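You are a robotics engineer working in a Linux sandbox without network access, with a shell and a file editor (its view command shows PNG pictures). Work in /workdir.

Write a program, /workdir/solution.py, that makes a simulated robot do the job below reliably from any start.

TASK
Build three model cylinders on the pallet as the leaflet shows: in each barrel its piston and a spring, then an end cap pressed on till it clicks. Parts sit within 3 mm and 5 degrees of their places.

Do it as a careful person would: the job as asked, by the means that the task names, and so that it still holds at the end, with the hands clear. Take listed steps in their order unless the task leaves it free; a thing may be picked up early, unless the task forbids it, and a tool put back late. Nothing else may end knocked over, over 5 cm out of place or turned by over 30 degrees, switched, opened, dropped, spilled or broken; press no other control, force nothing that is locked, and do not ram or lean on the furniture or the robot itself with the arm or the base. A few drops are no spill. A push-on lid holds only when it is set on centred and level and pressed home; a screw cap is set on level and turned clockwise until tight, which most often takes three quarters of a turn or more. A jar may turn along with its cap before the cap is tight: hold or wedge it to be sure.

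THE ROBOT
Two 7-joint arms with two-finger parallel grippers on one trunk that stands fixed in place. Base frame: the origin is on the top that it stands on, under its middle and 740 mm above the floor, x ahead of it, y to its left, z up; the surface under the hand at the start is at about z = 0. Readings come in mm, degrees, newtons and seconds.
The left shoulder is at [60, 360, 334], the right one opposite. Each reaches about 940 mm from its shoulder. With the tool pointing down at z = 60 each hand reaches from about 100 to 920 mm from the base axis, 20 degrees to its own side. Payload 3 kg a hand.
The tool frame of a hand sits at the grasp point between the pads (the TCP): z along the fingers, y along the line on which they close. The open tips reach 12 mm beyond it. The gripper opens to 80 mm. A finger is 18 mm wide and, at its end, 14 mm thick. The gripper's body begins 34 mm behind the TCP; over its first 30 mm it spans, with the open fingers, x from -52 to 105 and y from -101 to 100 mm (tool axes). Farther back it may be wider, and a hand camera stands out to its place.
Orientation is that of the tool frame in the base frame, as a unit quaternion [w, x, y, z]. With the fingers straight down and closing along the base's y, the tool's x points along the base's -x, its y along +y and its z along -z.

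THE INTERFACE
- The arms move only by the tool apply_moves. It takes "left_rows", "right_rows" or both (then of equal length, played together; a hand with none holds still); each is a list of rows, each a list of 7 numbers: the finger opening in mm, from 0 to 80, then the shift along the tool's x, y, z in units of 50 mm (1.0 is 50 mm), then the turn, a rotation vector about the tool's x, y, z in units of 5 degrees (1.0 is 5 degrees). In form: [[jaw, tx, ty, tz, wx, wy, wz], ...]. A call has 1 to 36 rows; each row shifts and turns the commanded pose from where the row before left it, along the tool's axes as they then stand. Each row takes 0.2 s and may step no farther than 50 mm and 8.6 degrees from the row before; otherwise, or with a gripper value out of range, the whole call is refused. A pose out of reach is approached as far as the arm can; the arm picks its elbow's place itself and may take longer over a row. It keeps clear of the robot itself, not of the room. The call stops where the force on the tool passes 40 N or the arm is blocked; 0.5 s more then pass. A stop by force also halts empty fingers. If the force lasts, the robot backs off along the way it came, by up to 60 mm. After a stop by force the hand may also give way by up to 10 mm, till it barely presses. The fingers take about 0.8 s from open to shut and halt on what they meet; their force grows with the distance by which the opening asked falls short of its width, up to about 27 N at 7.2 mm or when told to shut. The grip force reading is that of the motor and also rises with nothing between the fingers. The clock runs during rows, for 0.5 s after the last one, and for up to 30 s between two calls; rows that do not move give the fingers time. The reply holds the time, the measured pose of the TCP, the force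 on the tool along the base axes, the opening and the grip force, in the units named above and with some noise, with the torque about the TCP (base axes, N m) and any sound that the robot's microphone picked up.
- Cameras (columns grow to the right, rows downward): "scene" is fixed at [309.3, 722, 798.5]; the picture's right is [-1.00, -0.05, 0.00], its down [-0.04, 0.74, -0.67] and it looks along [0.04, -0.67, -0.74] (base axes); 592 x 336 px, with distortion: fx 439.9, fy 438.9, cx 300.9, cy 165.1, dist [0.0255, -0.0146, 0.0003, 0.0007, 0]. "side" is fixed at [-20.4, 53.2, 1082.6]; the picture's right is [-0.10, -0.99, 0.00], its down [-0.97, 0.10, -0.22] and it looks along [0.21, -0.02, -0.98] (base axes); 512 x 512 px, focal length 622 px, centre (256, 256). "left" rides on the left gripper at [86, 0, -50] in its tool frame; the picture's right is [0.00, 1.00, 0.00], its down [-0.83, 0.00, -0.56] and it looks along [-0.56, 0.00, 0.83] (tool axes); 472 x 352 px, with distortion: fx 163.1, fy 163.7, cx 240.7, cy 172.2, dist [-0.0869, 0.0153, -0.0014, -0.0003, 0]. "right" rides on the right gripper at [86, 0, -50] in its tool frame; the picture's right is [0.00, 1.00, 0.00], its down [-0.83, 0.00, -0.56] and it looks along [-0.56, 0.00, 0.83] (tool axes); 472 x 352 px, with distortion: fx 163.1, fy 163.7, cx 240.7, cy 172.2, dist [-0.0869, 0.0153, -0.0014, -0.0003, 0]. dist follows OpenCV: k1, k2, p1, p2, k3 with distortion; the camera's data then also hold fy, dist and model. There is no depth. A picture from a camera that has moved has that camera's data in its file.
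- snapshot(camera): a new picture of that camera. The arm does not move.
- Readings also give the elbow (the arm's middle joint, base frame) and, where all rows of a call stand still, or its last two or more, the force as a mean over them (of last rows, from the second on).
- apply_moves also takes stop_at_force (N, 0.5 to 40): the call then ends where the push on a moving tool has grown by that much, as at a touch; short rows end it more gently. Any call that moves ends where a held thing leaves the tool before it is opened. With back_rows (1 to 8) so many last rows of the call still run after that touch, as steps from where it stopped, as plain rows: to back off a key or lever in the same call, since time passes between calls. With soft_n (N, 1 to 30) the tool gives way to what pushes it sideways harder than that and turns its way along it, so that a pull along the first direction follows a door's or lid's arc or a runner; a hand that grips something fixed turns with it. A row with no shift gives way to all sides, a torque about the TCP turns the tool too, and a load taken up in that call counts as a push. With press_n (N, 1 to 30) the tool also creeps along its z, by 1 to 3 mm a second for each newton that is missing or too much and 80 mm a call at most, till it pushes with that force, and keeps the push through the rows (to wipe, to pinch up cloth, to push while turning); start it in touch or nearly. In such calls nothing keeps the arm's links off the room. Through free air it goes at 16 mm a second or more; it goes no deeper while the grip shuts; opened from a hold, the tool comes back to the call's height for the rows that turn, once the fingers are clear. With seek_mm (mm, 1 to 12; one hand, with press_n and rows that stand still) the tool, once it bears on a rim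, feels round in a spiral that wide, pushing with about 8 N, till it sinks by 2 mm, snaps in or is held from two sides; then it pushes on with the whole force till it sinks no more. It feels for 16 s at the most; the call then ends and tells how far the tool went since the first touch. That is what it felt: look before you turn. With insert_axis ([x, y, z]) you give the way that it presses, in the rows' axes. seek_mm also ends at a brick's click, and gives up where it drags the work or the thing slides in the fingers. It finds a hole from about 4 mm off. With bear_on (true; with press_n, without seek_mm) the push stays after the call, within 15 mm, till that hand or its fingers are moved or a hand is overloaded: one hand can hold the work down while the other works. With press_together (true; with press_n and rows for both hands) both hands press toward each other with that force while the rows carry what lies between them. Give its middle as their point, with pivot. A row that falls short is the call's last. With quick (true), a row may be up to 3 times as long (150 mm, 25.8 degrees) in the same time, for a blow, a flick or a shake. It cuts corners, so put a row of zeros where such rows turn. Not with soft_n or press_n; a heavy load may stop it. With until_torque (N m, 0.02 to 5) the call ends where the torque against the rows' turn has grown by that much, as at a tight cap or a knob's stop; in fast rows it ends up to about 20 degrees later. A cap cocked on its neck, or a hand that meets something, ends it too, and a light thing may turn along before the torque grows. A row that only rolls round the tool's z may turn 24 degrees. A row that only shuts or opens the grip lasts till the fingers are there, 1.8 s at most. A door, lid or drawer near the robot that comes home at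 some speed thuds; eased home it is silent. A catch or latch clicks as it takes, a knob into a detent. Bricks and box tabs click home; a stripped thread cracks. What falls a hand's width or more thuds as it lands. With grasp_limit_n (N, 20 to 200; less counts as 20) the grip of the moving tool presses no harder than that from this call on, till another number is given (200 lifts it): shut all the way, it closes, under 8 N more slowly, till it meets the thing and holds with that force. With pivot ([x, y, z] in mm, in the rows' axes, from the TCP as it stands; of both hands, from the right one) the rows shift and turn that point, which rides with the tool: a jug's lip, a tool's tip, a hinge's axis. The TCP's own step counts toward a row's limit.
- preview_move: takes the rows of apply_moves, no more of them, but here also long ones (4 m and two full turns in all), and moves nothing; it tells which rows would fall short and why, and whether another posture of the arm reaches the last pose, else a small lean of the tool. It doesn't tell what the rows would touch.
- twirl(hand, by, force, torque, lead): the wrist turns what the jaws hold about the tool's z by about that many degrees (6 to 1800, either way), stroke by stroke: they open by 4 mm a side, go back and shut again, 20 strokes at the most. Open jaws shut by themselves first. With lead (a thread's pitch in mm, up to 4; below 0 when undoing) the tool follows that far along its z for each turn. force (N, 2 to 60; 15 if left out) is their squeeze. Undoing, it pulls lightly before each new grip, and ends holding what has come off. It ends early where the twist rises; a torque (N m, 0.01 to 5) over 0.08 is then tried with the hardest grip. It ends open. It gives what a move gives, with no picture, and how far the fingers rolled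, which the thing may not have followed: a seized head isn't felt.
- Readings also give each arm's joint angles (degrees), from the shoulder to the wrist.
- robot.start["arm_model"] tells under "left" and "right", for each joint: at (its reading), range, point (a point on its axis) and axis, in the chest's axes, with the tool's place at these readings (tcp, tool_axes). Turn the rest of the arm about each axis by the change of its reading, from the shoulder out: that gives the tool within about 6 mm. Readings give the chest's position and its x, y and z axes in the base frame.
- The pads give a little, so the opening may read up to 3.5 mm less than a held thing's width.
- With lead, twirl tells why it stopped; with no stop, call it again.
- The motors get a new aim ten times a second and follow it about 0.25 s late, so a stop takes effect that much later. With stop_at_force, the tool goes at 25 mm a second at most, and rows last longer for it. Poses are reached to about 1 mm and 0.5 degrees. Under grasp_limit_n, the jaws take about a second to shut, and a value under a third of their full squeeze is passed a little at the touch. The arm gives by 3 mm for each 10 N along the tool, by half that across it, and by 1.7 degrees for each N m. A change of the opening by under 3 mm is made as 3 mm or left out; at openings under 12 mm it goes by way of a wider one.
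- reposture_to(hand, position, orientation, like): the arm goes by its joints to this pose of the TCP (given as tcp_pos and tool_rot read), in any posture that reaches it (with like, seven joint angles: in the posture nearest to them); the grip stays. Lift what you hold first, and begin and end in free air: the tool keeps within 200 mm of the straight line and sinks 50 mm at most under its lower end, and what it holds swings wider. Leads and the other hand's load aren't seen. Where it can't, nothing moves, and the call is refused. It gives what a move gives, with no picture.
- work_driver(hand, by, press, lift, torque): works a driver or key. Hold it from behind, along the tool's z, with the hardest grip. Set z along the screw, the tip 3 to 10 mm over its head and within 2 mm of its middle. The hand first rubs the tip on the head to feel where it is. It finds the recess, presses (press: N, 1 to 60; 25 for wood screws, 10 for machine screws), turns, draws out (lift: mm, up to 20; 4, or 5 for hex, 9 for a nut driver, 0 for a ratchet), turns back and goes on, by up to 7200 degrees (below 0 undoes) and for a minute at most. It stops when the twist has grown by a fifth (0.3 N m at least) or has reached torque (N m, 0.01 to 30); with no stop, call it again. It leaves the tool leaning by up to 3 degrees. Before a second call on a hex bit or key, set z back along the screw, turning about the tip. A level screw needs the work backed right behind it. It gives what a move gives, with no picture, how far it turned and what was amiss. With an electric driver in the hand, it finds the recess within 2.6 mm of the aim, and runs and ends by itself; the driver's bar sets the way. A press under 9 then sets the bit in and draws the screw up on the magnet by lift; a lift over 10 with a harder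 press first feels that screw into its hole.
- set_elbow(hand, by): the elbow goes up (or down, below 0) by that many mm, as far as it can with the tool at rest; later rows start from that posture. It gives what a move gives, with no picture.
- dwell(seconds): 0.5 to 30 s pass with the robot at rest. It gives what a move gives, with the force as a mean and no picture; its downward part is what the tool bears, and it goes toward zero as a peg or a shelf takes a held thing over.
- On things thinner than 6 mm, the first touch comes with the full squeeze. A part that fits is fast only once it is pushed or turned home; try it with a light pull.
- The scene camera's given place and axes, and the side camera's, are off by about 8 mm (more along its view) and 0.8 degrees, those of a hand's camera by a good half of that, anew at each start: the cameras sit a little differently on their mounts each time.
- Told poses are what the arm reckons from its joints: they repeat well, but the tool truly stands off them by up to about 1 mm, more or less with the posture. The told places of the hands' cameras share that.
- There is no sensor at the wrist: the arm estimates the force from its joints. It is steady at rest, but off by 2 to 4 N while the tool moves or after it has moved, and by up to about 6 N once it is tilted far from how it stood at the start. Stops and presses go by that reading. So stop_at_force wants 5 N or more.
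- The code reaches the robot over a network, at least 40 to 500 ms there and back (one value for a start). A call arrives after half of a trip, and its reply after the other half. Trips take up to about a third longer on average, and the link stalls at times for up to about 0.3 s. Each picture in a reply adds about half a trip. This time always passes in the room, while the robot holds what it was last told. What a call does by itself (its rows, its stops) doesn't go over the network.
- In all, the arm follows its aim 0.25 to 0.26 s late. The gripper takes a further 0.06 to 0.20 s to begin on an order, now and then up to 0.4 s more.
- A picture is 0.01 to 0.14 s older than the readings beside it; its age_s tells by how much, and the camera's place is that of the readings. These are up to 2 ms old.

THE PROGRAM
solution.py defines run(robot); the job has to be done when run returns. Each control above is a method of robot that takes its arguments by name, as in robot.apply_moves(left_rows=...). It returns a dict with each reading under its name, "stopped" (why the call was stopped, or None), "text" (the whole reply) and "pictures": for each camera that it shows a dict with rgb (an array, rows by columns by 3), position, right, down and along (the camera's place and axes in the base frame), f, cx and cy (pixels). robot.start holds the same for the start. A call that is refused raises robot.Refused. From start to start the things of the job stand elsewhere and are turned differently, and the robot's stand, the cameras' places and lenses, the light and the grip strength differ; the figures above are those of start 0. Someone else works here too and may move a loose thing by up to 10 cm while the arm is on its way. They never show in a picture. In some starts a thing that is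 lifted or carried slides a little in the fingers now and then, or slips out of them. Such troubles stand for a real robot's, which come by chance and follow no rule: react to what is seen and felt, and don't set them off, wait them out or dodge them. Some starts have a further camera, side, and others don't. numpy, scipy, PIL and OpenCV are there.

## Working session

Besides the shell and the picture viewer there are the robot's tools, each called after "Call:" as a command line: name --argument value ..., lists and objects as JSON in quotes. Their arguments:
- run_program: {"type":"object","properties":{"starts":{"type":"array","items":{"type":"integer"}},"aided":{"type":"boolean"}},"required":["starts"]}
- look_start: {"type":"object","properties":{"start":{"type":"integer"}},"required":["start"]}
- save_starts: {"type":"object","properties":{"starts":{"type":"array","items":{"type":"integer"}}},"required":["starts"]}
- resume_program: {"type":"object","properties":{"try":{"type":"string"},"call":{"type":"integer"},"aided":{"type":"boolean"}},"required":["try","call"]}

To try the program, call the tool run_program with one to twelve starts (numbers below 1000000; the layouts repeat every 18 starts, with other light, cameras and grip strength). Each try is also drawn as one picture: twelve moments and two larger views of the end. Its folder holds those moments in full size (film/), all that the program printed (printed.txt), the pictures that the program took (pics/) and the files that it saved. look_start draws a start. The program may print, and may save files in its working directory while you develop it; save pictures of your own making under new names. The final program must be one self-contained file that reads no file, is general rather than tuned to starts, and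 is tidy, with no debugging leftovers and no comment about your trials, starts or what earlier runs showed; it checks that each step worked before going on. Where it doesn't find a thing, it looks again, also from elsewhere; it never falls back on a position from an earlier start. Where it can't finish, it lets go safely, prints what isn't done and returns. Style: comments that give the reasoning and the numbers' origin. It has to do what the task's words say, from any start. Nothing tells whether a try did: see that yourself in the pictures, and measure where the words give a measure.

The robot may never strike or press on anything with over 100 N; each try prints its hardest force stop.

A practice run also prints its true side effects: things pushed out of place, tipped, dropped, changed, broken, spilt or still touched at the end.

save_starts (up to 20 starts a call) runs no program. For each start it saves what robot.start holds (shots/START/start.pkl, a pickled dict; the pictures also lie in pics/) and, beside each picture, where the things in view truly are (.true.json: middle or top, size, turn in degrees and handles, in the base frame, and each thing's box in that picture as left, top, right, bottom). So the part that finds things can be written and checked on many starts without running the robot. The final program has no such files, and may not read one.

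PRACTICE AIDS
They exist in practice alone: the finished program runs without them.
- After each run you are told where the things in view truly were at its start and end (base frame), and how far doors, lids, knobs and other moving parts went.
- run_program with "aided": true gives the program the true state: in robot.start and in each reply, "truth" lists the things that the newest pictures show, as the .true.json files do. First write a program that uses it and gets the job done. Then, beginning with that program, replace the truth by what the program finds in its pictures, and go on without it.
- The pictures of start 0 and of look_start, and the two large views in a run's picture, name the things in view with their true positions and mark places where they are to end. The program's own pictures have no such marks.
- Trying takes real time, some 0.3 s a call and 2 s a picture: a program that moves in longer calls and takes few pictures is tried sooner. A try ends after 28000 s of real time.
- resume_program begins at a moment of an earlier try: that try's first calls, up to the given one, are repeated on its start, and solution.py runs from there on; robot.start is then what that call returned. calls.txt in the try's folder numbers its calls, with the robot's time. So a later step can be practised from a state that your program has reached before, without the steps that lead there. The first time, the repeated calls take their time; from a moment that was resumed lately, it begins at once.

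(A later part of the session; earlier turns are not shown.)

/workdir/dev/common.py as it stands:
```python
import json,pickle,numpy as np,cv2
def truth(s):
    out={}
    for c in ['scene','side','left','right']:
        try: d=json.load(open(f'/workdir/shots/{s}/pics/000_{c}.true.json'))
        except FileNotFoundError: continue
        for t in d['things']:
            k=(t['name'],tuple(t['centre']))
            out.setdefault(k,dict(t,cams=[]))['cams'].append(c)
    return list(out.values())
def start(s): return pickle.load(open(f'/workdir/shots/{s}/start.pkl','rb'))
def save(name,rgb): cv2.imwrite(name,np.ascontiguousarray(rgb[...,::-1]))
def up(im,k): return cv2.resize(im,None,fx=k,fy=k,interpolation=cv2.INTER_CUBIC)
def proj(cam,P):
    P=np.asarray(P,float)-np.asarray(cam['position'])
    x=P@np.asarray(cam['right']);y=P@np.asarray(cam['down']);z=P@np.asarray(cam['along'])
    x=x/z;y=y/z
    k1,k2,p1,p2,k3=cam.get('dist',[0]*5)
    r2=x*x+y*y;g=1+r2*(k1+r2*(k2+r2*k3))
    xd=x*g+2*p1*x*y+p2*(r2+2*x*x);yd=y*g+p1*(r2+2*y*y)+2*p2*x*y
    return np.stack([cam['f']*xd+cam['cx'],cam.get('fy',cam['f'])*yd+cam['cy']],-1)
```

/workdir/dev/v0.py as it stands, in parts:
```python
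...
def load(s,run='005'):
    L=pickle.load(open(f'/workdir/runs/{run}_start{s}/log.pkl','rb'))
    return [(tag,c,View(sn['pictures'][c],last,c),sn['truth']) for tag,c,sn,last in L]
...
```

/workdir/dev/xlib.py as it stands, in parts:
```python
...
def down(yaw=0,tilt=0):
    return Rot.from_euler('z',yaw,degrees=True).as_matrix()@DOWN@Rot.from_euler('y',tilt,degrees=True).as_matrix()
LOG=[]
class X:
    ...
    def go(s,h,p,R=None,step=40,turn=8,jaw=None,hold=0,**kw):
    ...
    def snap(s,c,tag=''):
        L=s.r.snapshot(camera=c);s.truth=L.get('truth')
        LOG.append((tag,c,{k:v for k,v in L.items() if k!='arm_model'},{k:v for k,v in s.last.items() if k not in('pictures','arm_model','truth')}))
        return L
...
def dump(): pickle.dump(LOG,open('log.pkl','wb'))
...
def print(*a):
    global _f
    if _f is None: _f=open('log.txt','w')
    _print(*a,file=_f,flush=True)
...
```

```bash
cd /workdir/runs/006_start0; python3 - <<'E'
import re
out=[]
for l in open('log.txt'):
    l=l.rstrip()
    if l.startswith('go') and 'stopped' not in l and 'click' not in l: continue
    l=re.sub(r'stopped in row (\d+).*?(asked|limit).*?(got|one)',r'STOP \1 \2',l); l=re.sub(r'go r \[.*?\] err (\[.*?\]) \[.*?\]',r'e\1',l); l=re.sub(r' +',' ',l).replace('TRUTH','T').replace('cylinder ','')
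    if l.startswith(('--','==')): out.append('\n')
    out.append(l+' |')
print(''.join(out))
E
tail -12 log.txt | cut -c1-200; sed -n '/off \[0, 3\]/,/off \[2, 0\]/p' log.txt | head -8 | cut -c1-150
```

```text
===== black | fine err [-0.3 0. 0.4] |grip right 0 [286.7, -225.0, 32.4] F [0.2, -0.7, -0.7] w 34.6 27.1 t 19.3 |
-- off [3, 0] | fine err [-0.1 -0.1 -0.2] |e[-0.2 0.7 6.6] F [-0.4, 0.0, 1.2] w 34.6 27.3 t 32.5 STOP 4 asked | foot at 52.9 | T black barrel [264.0, -23.0, 69.0] 0 [53.0, 85.0] |
-- off [0, 3] | fine err [ 0.4 0.2 -0.5] |e[ 0.4 -0.2 6.7] F [-0.5, -0.6, 0.0] w 34.6 26.6 t 41.9 STOP 4 asked | foot at 53.0 | T black barrel [262.0, -20.0, 69.0] 0 [53.0, 85.0] |
-- off [2, 0] | fine err [ 0.2 0.3 -0.6] |e[-0.4 0.6 6. ] F [-0.2, -0.9, -0.8] w 34.6 27.1 t 51.4 STOP 5 asked | foot at 52.3 | T black barrel [263.0, -22.0, 68.0] 0 [52.0, 84.0] |
-- off [0, 2] | fine err [-0.1 0.3 0.7] |e[ 0.3 -0.3 6.7] F [0.1, -0.1, 0.7] w 34.6 27.1 t 60.8 STOP 4 asked | foot at 53.0 | T black barrel [262.0, -20.0, 69.0] 0 [53.0, 85.0] |
-- off [-1.5, 0] | fine err [ 0. 0.2 -0.1] |e[0. 0.2 0.7] F [0.4, -1.0, 1.2] w 34.6 27.5 t 66.5 STOP 6 asked | foot at 47.0 | T black barrel [260.0, -22.0, 63.0] 0 [47.0, 79.0] |
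-- off [0, -1.5] | fine err [ 0.7 -0.3 -0.7] |e[-0.7 -0.3 0.6] F [0.2, -1.3, 0.2] w 34.6 26.8 t 76.7 STOP 6 asked | foot at 46.9 | T black barrel [261.0, -24.0, 63.0] 0 [47.0, 79.0] |
-- off [1, 0] | fine err [-0.1 -0.1 -0.7] |e[0.1 0.2 0.6] F [0.2, -0.9, 0.1] w 34.6 27.4 t 85.5 STOP 6 asked | foot at 46.9 | T black barrel [262.0, -23.0, 63.0] 0 [47.0, 79.0] |
-- off [0, 0] | fine err [ 0.3 0.4 -0.2] |e[ 0.5 -0.3 4.8] F [-0.6, -0.2, 0.2] w 34.6 27.4 t 95.6 STOP 5 asked | foot at 51.1 | T black barrel [262.0, -23.0, 67.0] 0 [51.0, 83.0] |grip right 44.6 [261.7, -22.7, 83.4] F [-0.7, -0.2, 0.4] w 44.4 0.0 t 97.4 | T black barrel [262.0, -23.0, 63.0] 0 [47.0, 79.0] |
===== nylon | fine err [-0.1 -0.2 0.6] |grip right 0 [232.9, -152.2, 44.6] F [0.0, -1.0, -0.6] w 8.9 26.7 t 108.3 |
-- off [3, 0] | fine err [-0.8 0.4 -0.1] | foot at 50.8 | T nylon rod piston [263.0, -23.0, 73.0] 0 [51.0, 95.0] | T black barrel [263.0, -23.0, 63.0] 0 [47.0, 79.0] |
-- off [0, 3] | fine err [-0.1 0.1 -0.4] |e[ 0. 0.4 28.7] F [-0.3, -1.1, 0.9] w 8.9 27.2 t 132.3 STOP 7 asked | foot at 78.7 | T nylon rod piston [261.0, -19.0, 101.0] 1 [79.0, 123.0] | T black barrel [263.0, -23.0, 63.0] 0 [47.0, 79.0] |
-- off [2, 0] | fine err [ 0.7 -0.3 -0.2] | foot at 50.8 | T nylon rod piston [263.0, -22.0, 73.0] 1 [51.0, 95.0] | T black barrel [262.0, -23.0, 63.0] 0 [47.0, 79.0] |
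-- off [0, 2] | fine err [ 0.2 -0.1 -0.5] |e[-0.1 0. 0.8] F [0.7, -1.4, 1.1] w 8.9 27.1 t 154.2 STOP 18 asked | foot at 50.8 | T nylon rod piston [261.0, -21.0, 73.0] 1 [51.0, 95.0] | T black barrel [261.0, -21.0, 63.0] 0 [47.0, 79.0] |
-- off [-1.5, 0] | fine err [ 0. -0.5 0.2] |e[ 0.2 -0.6 28.4] F [-1.5, -0.5, 1.6] w 8.9 26.5 t 164.1 STOP 6 asked | foot at 78.4 | T nylon rod piston [259.0, -23.0, 101.0] 2 [78.0, 123.0] | T black barrel [261.0, -22.0, 63.0] 0 [47.0, 79.0] |
-- off [0, -1.5] | fine err [-0.7 0.4 -0.4] |e[ 0. 0.4 28.3] F [0.5, -0.6, 1.8] w 8.9 27.3 t 173.7 STOP 6 asked | foot at 78.3 | T nylon rod piston [260.0, -24.0, 101.0] 3 [78.0, 124.0] | T black barrel [261.0, -22.0, 63.0] 0 [47.0, 79.0] |
-- off [1, 0] | fine err [-0.1 -0.5 -0.2] | foot at 50.9 | T nylon rod piston [261.0, -23.0, 73.0] 2 [51.0, 96.0] | T black barrel [261.0, -23.0, 63.0] 0 [47.0, 79.0] |
-- off [0, 0] | fine err [ 0. 0. -0.5] | foot at 51.0 | T nylon rod piston [261.0, -22.0, 73.0] 2 [51.0, 96.0] | T black barrel [260.0, -23.0, 63.0] 0 [47.0, 79.0] |grip right 18.9 [261.0, -22.4, 94.5] F [-0.9, 0.0, 0.5] w 19.0 0.0 t 200.3 | T nylon rod piston [260.0, -23.0, 73.0] 0 [51.0, 95.0] |
===== spring | fine err [-0.4 0. -0.3] |grip right 0 [414.6, -90.0, 19.7] F [0.2, -0.1, -1.1] w 16.3 27.3 t 215.1 |
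-- off [3, 0] | fine err [-0.8 -1.1 0.1] |e[-0.6 -0.2 22.6] F [-0.3, -1.2, 0.2] w 16.3 26.6 t 230.7 STOP 6 asked | foot at 94.6 | T return spring [264.0, -24.0, 103.0] 5 [94.0, 113.0] | T black barrel [260.0, -23.0, 63.0] 0 [47.0, 79.0] |
-- off [0, 3] | fine err [-0.2 0.3 -0.5] |e[ 0.5 0.5 22.7] F [-0.9, 0.1, 1.4] w 16.3 27.1 t 240.4 STOP 6 asked | foot at 94.7 | T return spring [262.0, -20.0, 103.0] 5 [94.0, 113.0] | T black barrel [260.0, -23.0, 63.0] 0 [47.0, 79.0] |
-- off [2, 0] | fine err [ 0.4 -0.3 -1.1] |e[ 0.1 -0.3 21.9] F [-0.3, 0.4, 0.1] w 16.3 27.0 t 250.2 STOP 6 asked | foot at 93.9 | T return spring [264.0, -23.0, 103.0] 11 [92.0, 114.0] | T black barrel [260.0, -23.0, 63.0] 0 [47.0, 79.0] |
-- off [0, 2] | fine err [ 0.2 -0.1 -0.4] | foot at 72.4 | T return spring [262.0, -20.0, 81.0] 11 [71.0, 92.0] | T black barrel [260.0, -22.0, 63.0] 0 [47.0, 79.0] |
-- off [-1.5, 0] | fine err [-0.7 0.2 0.1] |e[-0.8 0.3 22.9] F [-0.2, -0.8, 0.7] w 16.3 27.1 t 270.2 STOP 6 asked | foot at 94.9 | T return spring [259.0, -22.0, 104.0] 11 [93.0, 115.0] | T black barrel [260.0, -22.0, 63.0] 0 [47.0, 79.0] |
-- off [0, -1.5] | fine err [ 0.2 -0.3 0.1] | foot at 72.2 | T return spring [261.0, -24.0, 81.0] 11 [71.0, 92.0] | T black barrel [260.0, -23.0, 63.0] 0 [47.0, 79.0] |
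-- off [1, 0] | fine err [ 0. -0.1 0.1] | foot at 72.4 | T return spring [262.0, -23.0, 81.0] 11 [71.0, 92.0] | T black barrel [260.0, -23.0, 63.0] 0 [47.0, 79.0] |
-- off [0, 0] | fine err [0.2 0.1 0.4] | foot at 72.5 | T return spring [261.0, -23.0, 82.0] 11 [71.0, 92.0] | T black barrel [260.0, -23.0, 63.0] 0 [47.0, 79.0] |grip right 26.3 [260.8, -22.9, 92.2] F [-0.1, 0.3, -0.6] w 26.4 0.1 t 298.4 | T return spring [259.0, -24.0, 68.0] 0 [59.0, 76.0] |
===== cap | fine err [0. 0.3 0.4] |grip right 0 [411.0, -268.7, 15.3] F [0.0, -1.1, -0.5] w 34.8 26.7 t 314.6 |
-- off [3, 0] | fine err [-0.7 0.4 0.5] |e[ 0.5 -0.2 17.8] F [-1.2, 0.2, 1.5] w 34.8 26.9 t 331.6 STOP 7 asked | foot at 93.8 | T end cap [263.0, -22.0, 97.0] 0 [91.0, 103.0] | T black barrel [260.0, -22.0, 63.0] 0 [47.0, 79.0] |
-- off [0, 3] | fine err [ 0.3 0. -0.5] |e[ 0.4 -0.2 21. ] F [-1.6, -1.1, 2.3] w 34.3 27.1 t 341.1 STOP 5 asked | foot at 97.0 | T end cap [261.0, -19.0, 97.0] 0 [91.0, 103.0] | T black barrel [260.0, -22.0, 63.0] 0 [47.0, 79.0] |
-- off [2, 0] | fine err [ 0.1 -0.2 0.1] |e[-0.6 0. 19.9] F [-0.9, -0.9, -0.5] w 34.3 27.2 t 350.8 STOP 5 asked | foot at 95.9 | T end cap [263.0, -23.0, 96.0] 0 [90.0, 102.0] | T black barrel [261.0, -22.0, 63.0] 0 [47.0, 79.0] |
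-- off [0, 2] | fine err [ 0.1 -0.2 0. ] |e[ 0.2 -0.2 7.8] F [-0.5, 0.0, 0.9] w 34.3 27.5 t 357.4 STOP 12 asked | foot at 83.8 | T end cap [261.0, -21.0, 84.0] 0 [78.0, 90.0] | T black barrel [261.0, -21.0, 63.0] 0 [47.0, 79.0] |
-- off [-1.5, 0] | fine err [ 0. 0.5 -0.5] |e[-0.3 -0.3 8.9] F [0.1, 0.3, -0.1] w 34.3 27.1 t 368.1 STOP 10 asked | foot at 84.9 | T end cap [259.0, -23.0, 85.0] 0 [79.0, 91.0] | T black barrel [261.0, -21.0, 63.0] 0 [47.0, 79.0] |
-- off [0, -1.5] | fine err [ 0.3 0.5 -0.4] |e[ 0.7 0.5 20.3] F [0.1, -0.3, -0.4] w 34.3 26.7 t 377.7 STOP 6 asked | foot at 96.3 | T end cap [261.0, -24.0, 96.0] 0 [90.0, 102.0] | T black barrel [261.0, -22.0, 63.0] 0 [47.0, 79.0] |
-- off [1, 0] | fine err [-0.1 0.1 -0.6] |e[0. 0.4 7.7] F [-0.4, -0.9, 0.5] w 34.3 26.8 t 385.8 STOP 11 asked | foot at 83.7 | T end cap [262.0, -22.0, 84.0] 0 [78.0, 90.0] | T black barrel [262.0, -22.0, 63.0] 0 [47.0, 79.0] |
-- off [0, 0] | fine err [ 0.5 0.2 -0.4] |e[-0.2 -0.7 7.8] F [-0.9, -0.4, 0.5] w 34.3 27.1 t 397.3 STOP 11 asked | foot at 83.8 | T end cap [261.0, -23.0, 84.0] 0 [78.0, 90.0] | T black barrel [261.0, -23.0, 63.0] 0 [47.0, 79.0] | T end cap [261.0, -22.0, 84.0] 0 [78.0, 90.0] | T end cap [261.0, -22.0, 84.0] 0 [77.0, 90.0] | T end cap [262.0, -22.0, 83.0] 0 [77.0, 90.0] | T end cap [262.0, -22.0, 82.0] 0 [76.0, 89.0] | T end cap [262.0, -22.0, 82.0] 0 [76.0, 88.0] |grip right 44.3 [262.2, -22.2, 96.4] F [-0.9, -0.2, -0.3] w 44.4 0.0 t 406.9 | T end cap [262.0, -22.0, 83.0] 0 [77.0, 89.0] |
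   TRUTH cylinder end cap [261.0, -22.0, 84.0] 0 [78.0, 90.0]
go r [261.1 -22.9  96.1] err [0.4 0.5 2.7] [ 0.11 -0.11 -0.11] F [-1.3, -0.5, 11.2] w 34.3 26.9 t 400.6  
   TRUTH cylinder end cap [261.0, -22.0, 84.0] 0 [77.0, 90.0]
go r [261.1 -22.9  94.6] err [0.6 0.5 4.1] [ 0.11 -0.11 -0.11] F [-1.5, -0.8, 14.5] w 34.3 27.3 t 402.0  
   TRUTH cylinder end cap [262.0, -22.0, 83.0] 0 [77.0, 90.0]
go r [261.1 -22.9  93.1] err [0.8 0.5 4.2] [ 0.   -0.11 -0.11] F [-1.6, -1.6, 17.9] w 34.3 26.5 t 403.4  ['heard: snap']
   TRUTH cylinder end cap [262.0, -22.0, 82.0] 0 [76.0, 89.0]
go r [261.1 -22.9  91.6] err [1.  0.5 4.5] [ 0.11 -0.11 -0.11] F [-1.4, -1.2, 19.0] w 34.3 27.4 t 404.9  
   TRUTH cylinder end cap [262.0, -22.0, 82.0] 0 [76.0, 88.0]
grip right 44.3 [262.2, -22.2, 96.4] F [-0.9, -0.2, -0.3] w 44.4 0.0 t 406.9  
go r [261.1 -22.9 141.6] err [-0.6 -0.6 -0.1] [0.11 0.   0.  ] F [-0.1, -1.1, 0.4] w 44.4 0.1 t 408.6  
   TRUTH cylinder end cap [262.0, -22.0, 83.0] 0 [77.0, 89.0]
-- off [0, 3]
go r [261.  -20.   89.7] err [ 0.2  0.2 -0.2] [0. 0. 0.] F [0.2, -0.5, 0.0] w 34.6 27.1 t 34.5  
go r [261.  -20.   89.7] err [ 0.3  0.  -0.2] [0. 0. 0.] F [0.3, -0.4, 0.0] w 34.6 27.5 t 35.9  
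go r [260.7 -20.   89.7] err [ 0.6  0.  -0.2] [0. 0. 0.] F [0.3, -0.4, 0.1] w 34.6 27.2 t 37.3  
go r [260.4 -20.   89.7] err [-0.1  0.  -0.2] [0. 0. 0.] F [0.3, -0.4, -0.2] w 34.6 26.7 t 38.7  
go r [261.1 -20.   89.7] err [ 0.3  0.2 -0.5] [0. 0. 0.] F [0.3, -0.3, 0.0] w 34.6 26.5 t 40.2  
  fine err [ 0.4  0.2 -0.5]
go r [261.1 -20.   78.7] err [ 0.4 -0.2  6.7] [0. 0. 0.] F [-0.5, -0.6, 0.0] w 34.6 26.6 t 41.9 stopped in row 4 (right hand): the force on the tool c
```

```bash
cd /workdir; cat dev/xlib.py > solution.py; cat >> solution.py <<'E'
def prev(x,h,poses):
    rows=[];cur=x.cmd[h]
    for p,R in poses:
        p=np.array(p,float);rows+=x.rows(h,p,R,step=1000,turn=100,frm=cur);cur=(p,R)
    t=time.time();L=x.r.preview_move(**{h+'_rows':rows});return L,time.time()-t
def run(robot):
    x=X(robot)
    x.go('left',[380,430,340],down())
    x.go('right',[330,-100,250],down(),jaw=50)
    h='right'
    for p,R in [((400,-100,20),down()),((147,-180,40),down()),((60,-60,20),down()),((77,58,40),down(180)),((174,377,15),down(180)),((330,900,15),down()),((300,-100,40),down(-150))]:
        L,t=prev(x,h,[((p[0],p[1],150),R),(p,R)]);print(p,round(t,2),{k:v for k,v in L.items() if k not in('truth',)})
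    for p,z in [((174,377),15),((77,58),42),((40,-162),42),((90,-179),32),((172,-269),19),((143,-246),42),((197,-374),15),((84,-47),32),((140,196),15),((200,-300),15),((250,-300),15),((300,-360),15),((320,553),15)]:
        print('POINT',p)
        for tilt in (-20,0,20):
            s=''
            for yaw in range(-165,181,15):
                R=down(yaw,tilt);L,t=prev(x,h,[((p[0],p[1],150),R),((p[0],p[1],z),R)])
                LOG.append((p,tilt,yaw,L['text']))
    dump()
E
```

```text
(no output)
```

Call:
run_program --starts '[0]'

```text
start 0: the program ran to its end; ended at 300 s after 945 calls; force stops 0; side effects: none; picture: runs/007_start0/film.png
truly, at the start (base frame, mm): red cylinder barrel middle [352.0, 194.0, 16.0], turned -28.0 degrees; brass rod piston middle [152.0, 79.0, 22.0], turned -88.0 degrees; return spring middle [456.0, -8.0, 9.0], turned -105.0 degrees; black cylinder barrel middle [287.0, -225.0, 16.0], turned 101.0 degrees; nylon rod piston middle [233.0, -152.0, 22.0], turned 80.0 degrees; return spring middle [273.0, 263.0, 9.0], turned 6.0 degrees; silver cylinder barrel middle [130.0, -97.0, 16.0], turned 4.0 degrees; brass rod piston middle [147.0, -180.0, 22.0], turned 136.0 degrees; return spring middle [415.0, -90.0, 9.0], turned -43.0 degrees; cylinder end cap middle [423.0, 274.0, 6.0], turned -162.0 degrees; cylinder end cap middle [352.0, 331.0, 6.0], turned 85.0 degrees; cylinder end cap middle [411.0, -269.0, 6.0], turned -165.0 degrees; leaflet middle [593.0, 108.0, 133.0], turned -93.0 degrees
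truly, at the end (base frame, mm): red cylinder barrel middle [352.0, 194.0, 16.0], turned -28.0 degrees; brass rod piston middle [152.0, 79.0, 22.0], turned -88.0 degrees; return spring middle [456.0, -8.0, 9.0], turned -105.0 degrees; black cylinder barrel middle [287.0, -225.0, 16.0], turned 101.0 degrees; nylon rod piston middle [233.0, -152.0, 22.0], turned 80.0 degrees; return spring middle [273.0, 263.0, 9.0], turned 6.0 degrees; silver cylinder barrel middle [130.0, -97.0, 16.0], turned 4.0 degrees; brass rod piston middle [147.0, -180.0, 22.0], turned 136.0 degrees; return spring middle [415.0, -90.0, 9.0], turned -43.0 degrees; cylinder end cap middle [423.0, 274.0, 6.0], turned -162.0 degrees; cylinder end cap middle [352.0, 331.0, 6.0], turned 85.0 degrees; cylinder end cap middle [411.0, -269.0, 6.0], turned -165.0 degrees; build pallet middle [290.0, 30.0, 30.0], turned -90.0 degrees; leaflet middle [593.0, 108.0, 133.0], turned -93.0 degrees
```

```bash
cd /workdir/dev; cat > post.py <<'E'
from v0 import *
d=start(1)['pictures']['side'];d2=start(7)['pictures']['side'];d3=start(0)['pictures']['side'];d4=start(3)['pictures']['scene']
def plane(cam,o,a,b,ra,rb,k):
    u,w=np.meshgrid(np.arange(*ra,1/k),np.arange(rb[1],rb[0],-1/k))
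    uv=proj(cam,np.array(o)+u[...,None]*np.array(a)+w[...,None]*np.array(b)).astype(np.float32)
    im=cv2.remap(cam['rgb'],uv[...,0],uv[...,1],cv2.INTER_CUBIC);im=(255*(im/255.)**.6).astype(np.uint8)
    for s in range(-500,500,20):
        for t in range(-500,500,20): cv2.circle(im,(int((s-ra[0])*k),int((rb[1]-t)*k)),2 if s%100==0 and t%100==0 else 1,(255,0,0),-1)
    return im
ims=[plane(start(s)['pictures']['side'],[0,0,0],[1,0,0],[0,0,1],(-100,140),(-20,300),2) for s in(7,11)]
ims.append(plane(d3,[0,0,85],[0,-1,0],[1,0,0],(-120,120),(-160,160),2))
ims.append(plane(start(8)['pictures']['side'],[0,360,0],[1,0,0],[0,0,1],(-80,160),(-20,300),2))
save('../view/a.png',np.hstack(ims))
E
python3 post.py; ls ../runs; head -12 ../runs/007_start0/log.txt | cut -c1-900
```

```text
002_start1
003_start0
004_start0
005_start0
005_start1
005_start13
005_start16
005_start2
005_start7
006_start0
007_start0
go l [380. 430. 340.] err [-0.6 -0.4 -0.3] [-0.11 -0.23  0.  ] F [1.3, 0.7, -1.5] w 79.9 0.0 t 1.9  
go r [ 330. -100.  250.] err [-0.2  0.1 -0.3] [-0.11 -0.11 -0.11] F [0.0, -1.1, -0.4] w 49.9 0.1 t 3.9  
(400, -100, 20) 0.3 {'stopped': None, 'text': 'every row is in reach', 'every row is in reach': '', 'pictures': {}}
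(147, -180, 40) 0.66 {'stopped': None, 'text': 'right hand would fall short: row 1, 2 (row 1: joint 2, 4 at its end (1 is at the shoulder); short by 69.0 mm and 0.0 degrees; another posture of the arm reaches the last pose)', 'right hand would fall short': 'row 1, 2 (row 1: joint 2, 4 at its end (1 is at the shoulder); short by 69.0 mm and 0.0 degrees; another posture of the arm reaches the last pose)', 'pictures': {}}
(60, -60, 20) 0.89 {'stopped': None, 'text': "right hand would fall short: row 2 (row 2: the arm would meet the robot's body; short by 18.0 mm and 0.0 degrees; no clear posture reaches the last pose from here; it does with the tool turned by [0.0, 15.0, 0.0] degrees about the base axes)", 'right hand would fall short': "row 2 (row 2: the arm would meet the robot's body; short by 18.0 mm and 0.0 degrees; no clear posture reaches the last pose from here; it does with the tool turned by [0.0, 15.0, 0.0] degrees about the base axes)", 'pictures': {}}
(77, 58, 40) 1.4 {'stopped': None, 'text': "right hand would fall short: row 3 (row 3: the arm would meet the robot's body; short by 110.0 mm and 0.0 degrees; another posture of the arm reaches the last pose)", 'right hand would fall short': "row 3 (row 3: the arm would meet the robot's body; short by 110.0 mm and 0.0 degrees; another posture of the arm reaches the last pose)", 'pictures': {}}
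(174, 377, 15) 1.54 {'stopped': None, 'text': 'right hand would fall short: row 2, 3 (row 2: the arm would meet the other arm; short by 85.0 mm and 30.0 degrees; no clear posture reaches the last pose from here)', 'right hand would fall short': 'row 2, 3 (row 2: the arm would meet the other arm; short by 85.0 mm and 30.0 degrees; no clear posture reaches the last pose from here)', 'pictures': {}}
(330, 900, 15) 0.96 {'stopped': None, 'text': 'right hand would fall short: row 1, 2, 3 (row 1: the arm would meet the other arm; short by 106.0 mm and 0.0 degrees; no clear posture reaches the last pose from here)', 'right hand would fall short': 'row 1, 2, 3 (row 1: the arm would meet the other arm; short by 106.0 mm and 0.0 degrees; no clear posture reaches the last pose from here)', 'pictures': {}}
(300, -100, 40) 1.14 {'stopped': None, 'text': "right hand would fall short: row 2, 3 (row 2: the arm would meet the robot's body; short by 19.0 mm and 28.0 degrees; another posture of the arm reaches the last pose)", 'right hand would fall short': "row 2, 3 (row 2: the arm would meet the robot's body; short by 19.0 mm and 28.0 degrees; another posture of the arm reaches the last pose)", 'pictures': {}}
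POINT (174, 377)
POINT (77, 58)
POINT (40, -162)
```

View /workdir/view/a.png

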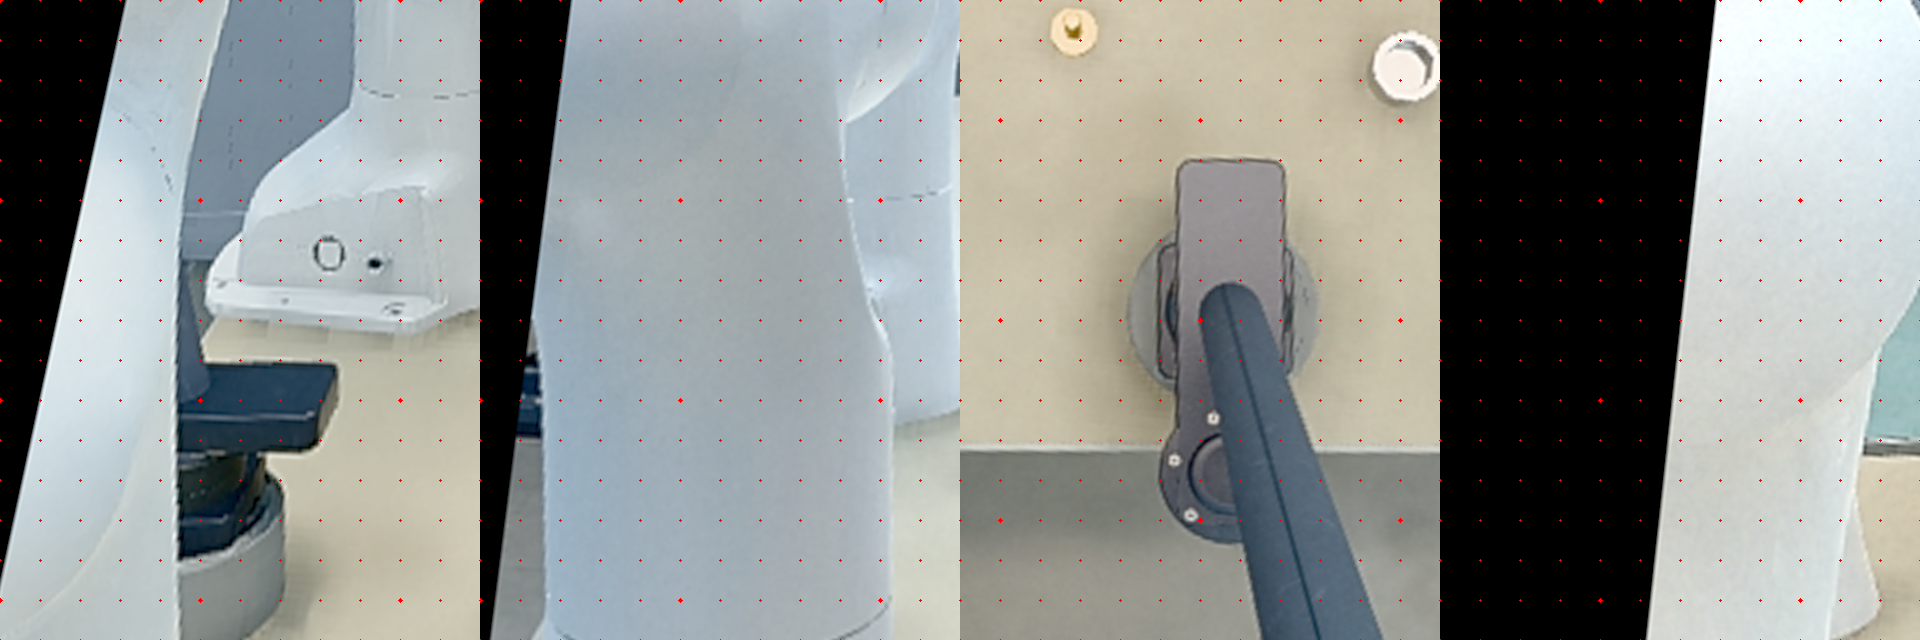

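```bash
cd /workdir/dev; cat > reach.py <<'E'
import pickle,sys,collections
L=pickle.load(open(sys.argv[1],'rb'))
T=collections.OrderedDict()
for p,tilt,yaw,t in L:
    c='.' if 'every row' in t else 'O' if 'other arm' in t else 'B' if 'body' in t else 'J' if 'joint' in t else '?'
    if 'another posture' in t: c=c.lower()
    T.setdefault(p,{}).setdefault(tilt,[]).append(c)
for p,d in T.items(): print(str(p).ljust(16),'  '.join(f'{k}:'+''.join(v[:len(v)//2-1])+'|'+''.join(v[len(v)//2-1:]) for k,v in d.items()))
E
python3 reach.py ../runs/007_start0/log.pkl
```

```text
(174, 377)       -20:BBOOOOOOOOO|OOOOOOOOOBBBO  0:BBBOOOOOOOO|OOOOOOOOOOOOO  20:BBOOOOOOOOO|OOOOOOOOOOOOO
(77, 58)         -20:bbbbbbBBBBB|BBBBB.BBBB...  0:bbbbbbBBBBb|bBBBBbbBBBBbb  20:JBBBBBBBB..|.......BBBBB.
(40, -162)       -20:JjjJjjJ.jjj|JJJJJJJJJjJJJ  0:Jjjjjjjjjjj|JJjjJJJJJjjjJ  20:JJJjJJJjJJJ|JJjj......jjJ
(90, -179)       -20:JjjjjjjjjJJ|JJJJJJJJJJJJJ  0:JjjjjjjjJJJ|JJJjJJJJjjJJJ  20:JJJJJJJJJJJ|JJjj..bjjjJJJ
(172, -269)      -20:jjjjjJJJJJJ|JJJJJJJJJJJJj  0:JJJJJJJJJJJ|JJJJJJJJJJJJJ  20:JJJJJJJJJJJ|JJJJJJJJBJJBJ
(143, -246)      -20:jJjjJjJJJJJ|JJJJJJJJJJJJJ  0:JJJJJJJJJJJ|JJJJJJJJJJJJJ  20:JJJJJJJJJJJ|JJJJJJJJJBBJJ
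(197, -374)      -20:jjJJJJJJJJJ|JJJJJJJJJjjbb  0:JJJJJJJJJJJ|JJJJJJJJJJJJJ  20:JJJJJJBJJBB|BBJJJJBBBBBBB
(84, -47)        -20:bbBBBBBBBBB|BBBBBJjb.....  0:jJJJBBbbBBB|..BBBBB......  20:JJJJJj.....|...BBBBB.BBBB
(140, 196)       -20:BBBBBBOOOOO|OOBB........B  0:BBBBbBOOBB.|BBBBB.......B  20:BBBbbbBB...|BBBBBOOOOOOOO
(200, -300)      -20:jjjjJJJJJJJ|JJJJJJJJJJJbb  0:JJJJJJJJJJJ|JJJJJJJJJJJJJ  20:JJJJJJJJJJJ|JJJJJJBBBBBBJ
(250, -300)      -20:bbb.jjJJJJJ|JJJJjJJJjbb..  0:jjjjjJJJjjj|JJJjjjJJJjjjj  20:JJJJJJBbbb.|.....jjJBJjjj
(300, -360)      -20:b...bbjjjjj|jjjjjjbb.....  0:bbbbbbbbbbb|bbbbbbbbbbbbb  20:bbbbbb.....|.....bbjjjjjj
(320, 553)       -20:BBOOOOOOOOO|OOOOOOOOOOOOO  0:BBBOOOOOOOO|OOOOOOOOOOOOO  20:BBBBOOOOOOO|OOOOOOOOOOOOO
```

```bash
cd /workdir; cat dev/xlib.py > solution.py; cat >> solution.py <<'E'
def prev(x,h,poses):
    rows=[];cur=x.cmd[h]
    for p,R in poses:
        p=np.array(p,float);rows+=x.rows(h,p,R,step=1000,turn=100,frm=cur);cur=(p,R)
    t=time.time();L=x.r.preview_move(**{h+'_rows':rows});return L,time.time()-t
def run(robot):
    x=X(robot)
    x.go('left',[420,430,420],down())
    x.go('left',[330,680,480],down(45));print(x.last['text'])
    x.go('right',[340,100,250],down(30),jaw=50);print(x.last['text'])
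    h='right'
    for p,z in [((174,377),15),((172,269),19),((143,246),42),((197,374),15),((90,179),32),((40,162),42),((77,58),42),((84,47),32),((211,371),15),((250,330),32)]:
        for tilt in (-30,-15,0,15,30):
            for yaw in range(-165,181,15):
                R=down(yaw,tilt);L,t=prev(x,h,[((p[0]+40,p[1]-20,150),R),((p[0],p[1],z),R)])
                LOG.append((p,tilt,yaw,L['text']))
    dump()
E
```

```text
(no output)
```

Call:
run_program --starts '[0]' --aided true

```text
start 0: the program ran to its end; ended at 386 s after 1203 calls; force stops 0; side effects: none; picture: runs/008_start0/film.png
truly, at the start (base frame, mm): red cylinder barrel middle [352.0, 194.0, 16.0], turned -28.0 degrees; brass rod piston middle [152.0, 79.0, 22.0], turned -88.0 degrees; return spring middle [456.0, -8.0, 9.0], turned -105.0 degrees; black cylinder barrel middle [287.0, -225.0, 16.0], turned 101.0 degrees; nylon rod piston middle [233.0, -152.0, 22.0], turned 80.0 degrees; return spring middle [273.0, 263.0, 9.0], turned 6.0 degrees; silver cylinder barrel middle [130.0, -97.0, 16.0], turned 4.0 degrees; brass rod piston middle [147.0, -180.0, 22.0], turned 136.0 degrees; return spring middle [415.0, -90.0, 9.0], turned -43.0 degrees; cylinder end cap middle [423.0, 274.0, 6.0], turned -162.0 degrees; cylinder end cap middle [352.0, 331.0, 6.0], turned 85.0 degrees; cylinder end cap middle [411.0, -269.0, 6.0], turned -165.0 degrees; leaflet middle [593.0, 108.0, 133.0], turned -93.0 degrees
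truly, at the end (base frame, mm): red cylinder barrel middle [352.0, 194.0, 16.0], turned -28.0 degrees; brass rod piston middle [152.0, 79.0, 22.0], turned -88.0 degrees; return spring middle [456.0, -8.0, 9.0], turned -105.0 degrees; black cylinder barrel middle [287.0, -225.0, 16.0], turned 101.0 degrees; nylon rod piston middle [233.0, -152.0, 22.0], turned 80.0 degrees; return spring middle [273.0, 263.0, 9.0], turned 6.0 degrees; silver cylinder barrel middle [130.0, -97.0, 16.0], turned 4.0 degrees; brass rod piston middle [147.0, -180.0, 22.0], turned 136.0 degrees; return spring middle [415.0, -90.0, 9.0], turned -43.0 degrees; cylinder end cap middle [423.0, 274.0, 6.0], turned -162.0 degrees; cylinder end cap middle [352.0, 331.0, 6.0], turned 85.0 degrees; cylinder end cap middle [411.0, -269.0, 6.0], turned -165.0 degrees; build pallet middle [290.0, 30.0, 30.0], turned -90.0 degrees; leaflet middle [593.0, 108.0, 133.0], turned -93.0 degrees
```

```bash
cd /workdir/dev; python3 reach.py ../runs/008_start0/log.pkl; grep -e joint -e elbow ../runs/008_start0/log.txt | tail -5
```

```text
(174, 377)       -30:B?OOOOOOOOO|OOOOOOOOBBBBB  -15:OOOOOOOOOOO|OOOOOOOOBBBOO  0:OOOOOOOOOOO|OOOOOOOOOOOOO  15:OOOOOOOOOOO|OOOOOOOOOOOOO  30:OOOOOOOOOBB|BB??OOOOOOOOO
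(172, 269)       -30:BBOOOOOOOOO|OOOBBBB......  -15:BBOOOOOOOOO|OOOOBBB.B..B.  0:BOOOOOOOOOB|BBBBBBBOOOOOO  15:OOOOOOOOBBB|BBBBBOOOOOOOO  30:OOOOOOBBBBB|BBOBBOOOOOOOO
(143, 246)       -30:BBOOOOOOOOO|OOOBBB......B  -15:BOOOOOOOOOO|OOOOBBBBBBBBB  0:OOOOOOOOOOO|OOOOOOOOOOOOO  15:OOBOOOOBBBB|BBBBOOOOOOOOO  30:OOBBOBBBBBB|BBBBOOOOOOOOO
(197, 374)       -30:.?OOOOOOOOO|OOOOOOBBBB...  -15:BOOOOOOOOOO|OOOOOOBBBBBBB  0:OOOOOOOOOOO|OOOOOOOOOOOOO  15:OOOOOOOOOOB|BBOOOOOOOOOOO  30:OOOOOOOOBBB|BB????OOOOOOO
(90, 179)        -30:BBOOOOOOOOO|BBB.........B  -15:BBOOOOOOOOO|BBB........BB  0:BBBbBBBB..B|BBB........BB  15:BBbBBBBB..B|BBBOOOOOOOOOB  30:B.BBBb.....|BBBBOOOOOOOOO
(40, 162)        -30:BBOOOOOOOBB|BbbBBBB.....B  -15:BOBBBBBObBB|Bbb........BB  0:.bbBBBBBbbB|B..........BB  15:BBjjbbBB..B|BBoOOOOOoOBBB  30:BBBBBb.....|BBBOOOOOOOOOB
(77, 58)         -30:..bbbbbBBBB|BBBBBBBBBB...  -15:..bbbbBBBBB|bBBBB.BBBBB..  0:.bbbbbBBBBb|.BBBB..BBBB..  15:BBBBBBBBBB.|..BB...BBBBB.  30:BBBBBBBBB..|........BBBBB
(84, 47)         -30:..bbbbBBBBB|BBBBBBBBBB...  -15:..bbbbBBBBB|bBBB..BBBB...  0:.bbbbBBBBB.|.BBB..BBBBB..  15:BBBBBBBBB..|.BB....BBBB..  30:BBBJBBBBB..|.......BBBBBB
(211, 371)       -30:??OOOOOOOOO|OOOOOBBBB....  -15:..oOOOOOOOO|OOOOBBBBBB...  0:OOOOOOOOOOO|OOOOOOOOOOoOO  15:OOOOOOOOOBB|BBBOOOOOOOOOO  30:OOOOOOOO.BB|BB????OOOOOOO
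(250, 330)       -30:..OOOOOOOOO|OOOBBBB......  -15:..ooOOOOOOO|BB.BBBB......  0:.ooOOOOoOBB|BB..BBBB.....  15:.BOOOOoo...|.....BOOOooo.  30:OOOOOO.....|...???OOOOOOO
left_joint angles: [-23.6, -27.5, -20.7, 122.5, -9.4, 83.5, 3.9]
left_elbow: [-22.0, 356.1, 649.8]
right_joint angles: [33.5, 4.6, 25.4, 126.3, -2.5, 49.7, 30.6]
right_elbow: [123.0, -276.0, 643.0]
right joints allow a turn about the tool's z of: [90.0, -240.0]
```

```bash
cd /workdir; cat dev/xlib.py > solution.py; cat >> solution.py <<'E'
def prev(x,h,poses):
    rows=[];cur=x.cmd[h]
    for p,R in poses:
        p=np.array(p,float);rows+=x.rows(h,p,R,step=1000,turn=100,frm=cur);cur=(p,R)
    t=time.time();L=x.r.preview_move(**{h+'_rows':rows});return L,time.time()-t
def run(robot):
    x=X(robot)
    x.go('left',[420,430,420],down())
    x.go('left',[260,400,760],down(0,-40));print(x.last['text'])
    x.go('right',[340,100,250],down(30),jaw=46);print(x.last['text'])
    h='right'
    for ang in (8,-40,-80):
        u=np.array([np.cos(np.radians(ang)),np.sin(np.radians(ang)),0])
        for tilt in (-45,-25,0,25,45,60):
            for dy in ((0,15,-15,30,-30,60,-60,90,-90)):
              for flip in ((0,) if tilt>0 else (180,) if tilt<0 else (0,180)):
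                yaw=ang+dy+flip
                R=down(yaw,tilt);b=np.array([60,360,15])
                L,t=prev(x,h,[(b+u*260+[0,0,100],R),(b+u*260,R),(b+u*60,R)])
                LOG.append((ang,tilt,flip,dy,L['text']))
    x.snap('scene')
    dump()
E
```

```text
(no output)
```

Call:
run_program --starts '[0]' --aided true

```text
start 0: the program ran to its end; ended at 68 s after 193 calls; force stops 0; side effects: none; picture: runs/009_start0/film.png
truly, at the start (base frame, mm): red cylinder barrel middle [352.0, 194.0, 16.0], turned -28.0 degrees; brass rod piston middle [152.0, 79.0, 22.0], turned -88.0 degrees; return spring middle [456.0, -8.0, 9.0], turned -105.0 degrees; black cylinder barrel middle [287.0, -225.0, 16.0], turned 101.0 degrees; nylon rod piston middle [233.0, -152.0, 22.0], turned 80.0 degrees; return spring middle [273.0, 263.0, 9.0], turned 6.0 degrees; silver cylinder barrel middle [130.0, -97.0, 16.0], turned 4.0 degrees; brass rod piston middle [147.0, -180.0, 22.0], turned 136.0 degrees; return spring middle [415.0, -90.0, 9.0], turned -43.0 degrees; cylinder end cap middle [423.0, 274.0, 6.0], turned -162.0 degrees; cylinder end cap middle [352.0, 331.0, 6.0], turned 85.0 degrees; cylinder end cap middle [411.0, -269.0, 6.0], turned -165.0 degrees; leaflet middle [593.0, 108.0, 133.0], turned -93.0 degrees
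truly, at the end (base frame, mm): red cylinder barrel middle [352.0, 194.0, 16.0], turned -28.0 degrees; brass rod piston middle [152.0, 79.0, 22.0], turned -88.0 degrees; return spring middle [456.0, -8.0, 9.0], turned -105.0 degrees; black cylinder barrel middle [287.0, -225.0, 16.0], turned 101.0 degrees; nylon rod piston middle [233.0, -152.0, 22.0], turned 80.0 degrees; return spring middle [273.0, 263.0, 9.0], turned 6.0 degrees; silver cylinder barrel middle [130.0, -97.0, 16.0], turned 4.0 degrees; brass rod piston middle [147.0, -180.0, 22.0], turned 136.0 degrees; return spring middle [415.0, -90.0, 9.0], turned -43.0 degrees; cylinder end cap middle [423.0, 274.0, 6.0], turned -162.0 degrees; cylinder end cap middle [352.0, 331.0, 6.0], turned 85.0 degrees; cylinder end cap middle [411.0, -269.0, 6.0], turned -165.0 degrees; build pallet middle [290.0, 30.0, 30.0], turned -90.0 degrees; leaflet middle [593.0, 108.0, 133.0], turned -93.0 degrees
```

```bash
cd /workdir/dev; cat > reach2.py <<'E'
import pickle,sys,collections,re
L=pickle.load(open(sys.argv[1],'rb'))
T=collections.OrderedDict()
for l in L:
    if len(l)!=5: continue
    ang,tilt,flip,dy,t=l
    c='.' if 'every row' in t else 'O' if 'other arm' in t else 'B' if 'body' in t else 'J' if 'joint' in t else '?'
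    m=re.search(r'short: row ([\d, ]+) \(.*short by ([\d.]+) mm',t)
    T.setdefault((ang,tilt,flip),{})[dy]=(f'{c}{60+float(m[2]):.0f}' if m and ',' not in m[1] else c+'---') if m else c
    if c=='?': q=t
for p,d in T.items(): print(str(p).ljust(16),' '.join(d[k].ljust(5) for k in sorted(d)))
print(q)
E
python3 reach2.py ../runs/009_start0/log.pkl; grep -e joint -e elbow ../runs/009_start0/log.txt | tail -5
```

```text
(8, -45, 180)    B200  B158  ?---  ?---  ?---  ?---  J---  J---  O--- 
(8, -25, 180)    B201  B173  B134  ?---  ?---  ?---  J---  O---  O--- 
(8, 0, 0)        O---  O222  O204  B206  B210  B209  O197  O197  B205 
(8, 0, 180)      B205  O196  O172  B155  O160  O159  B---  B---  O--- 
(8, 25, 0)       O230  B174  B163  ?---  ?---  ?---  ?---  ?---  ?--- 
(8, 45, 0)       B200  B158  ?---  ?---  ?---  ?---  ?---  ?---  ?--- 
(8, 60, 0)       B198  B149  ?---  ?---  ?---  ?---  ?---  ?---  ?--- 
(-40, -45, 180)  B204  B160  B118  B114  B110  B112  B116  B157  B--- 
(-40, -25, 180)  B205  B174  B138  B136  B134  B136  B138  B172  B--- 
(-40, 0, 0)      B---  B---  O204  B213  B214  B213  B196  B193  B209 
(-40, 0, 180)    B209  B193  B157  B160  B157  B160  B158  B194  B--- 
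(-40, 25, 0)     J---  B174  B168  B175  B175  B175  B169  B172  B205 
(-40, 45, 0)     B---  B160  B140  B140  B138  B140  B140  B157  B203 
(-40, 60, 0)     B---  J---  B116  B113  B110  B113  B115  B144  ?--- 
(-80, -45, 180)  B---  B---  B---  B---  B---  B---  B---  B160  B204 
(-80, -25, 180)  B---  B---  B---  B135  B136  B---  B---  B174  B205 
(-80, 0, 0)      B205  B---  B---  B---  B---  B---  B---  B---  B209 
(-80, 0, 180)    B209  B190  O157  O159  O156  O159  O158  B194  B205 
(-80, 25, 0)     B204  B---  B---  O189  B174  B---  B---  B174  B205 
(-80, 45, 0)     B---  B---  B---  B---  B---  B---  B---  B160  B203 
(-80, 60, 0)     O---  J---  J---  J---  B---  B---  B---  B149  B200 
right hand would fall short: row 2, 3 (row 2: the arm is stretched; short by 25.0 mm and 0.0 degrees; no clear posture reaches the last pose from here)
left_joint angles: [-3.8, -62.1, -3.7, 112.5, 0.9, 89.9, -6.1]
left_elbow: [-180.7, 349.0, 553.9]
right_joint angles: [33.5, 4.6, 25.5, 126.2, -2.5, 49.8, 30.6]
right_elbow: [124.1, -275.1, 643.0]
right joints allow a turn about the tool's z of: [90.0, -240.0]
```

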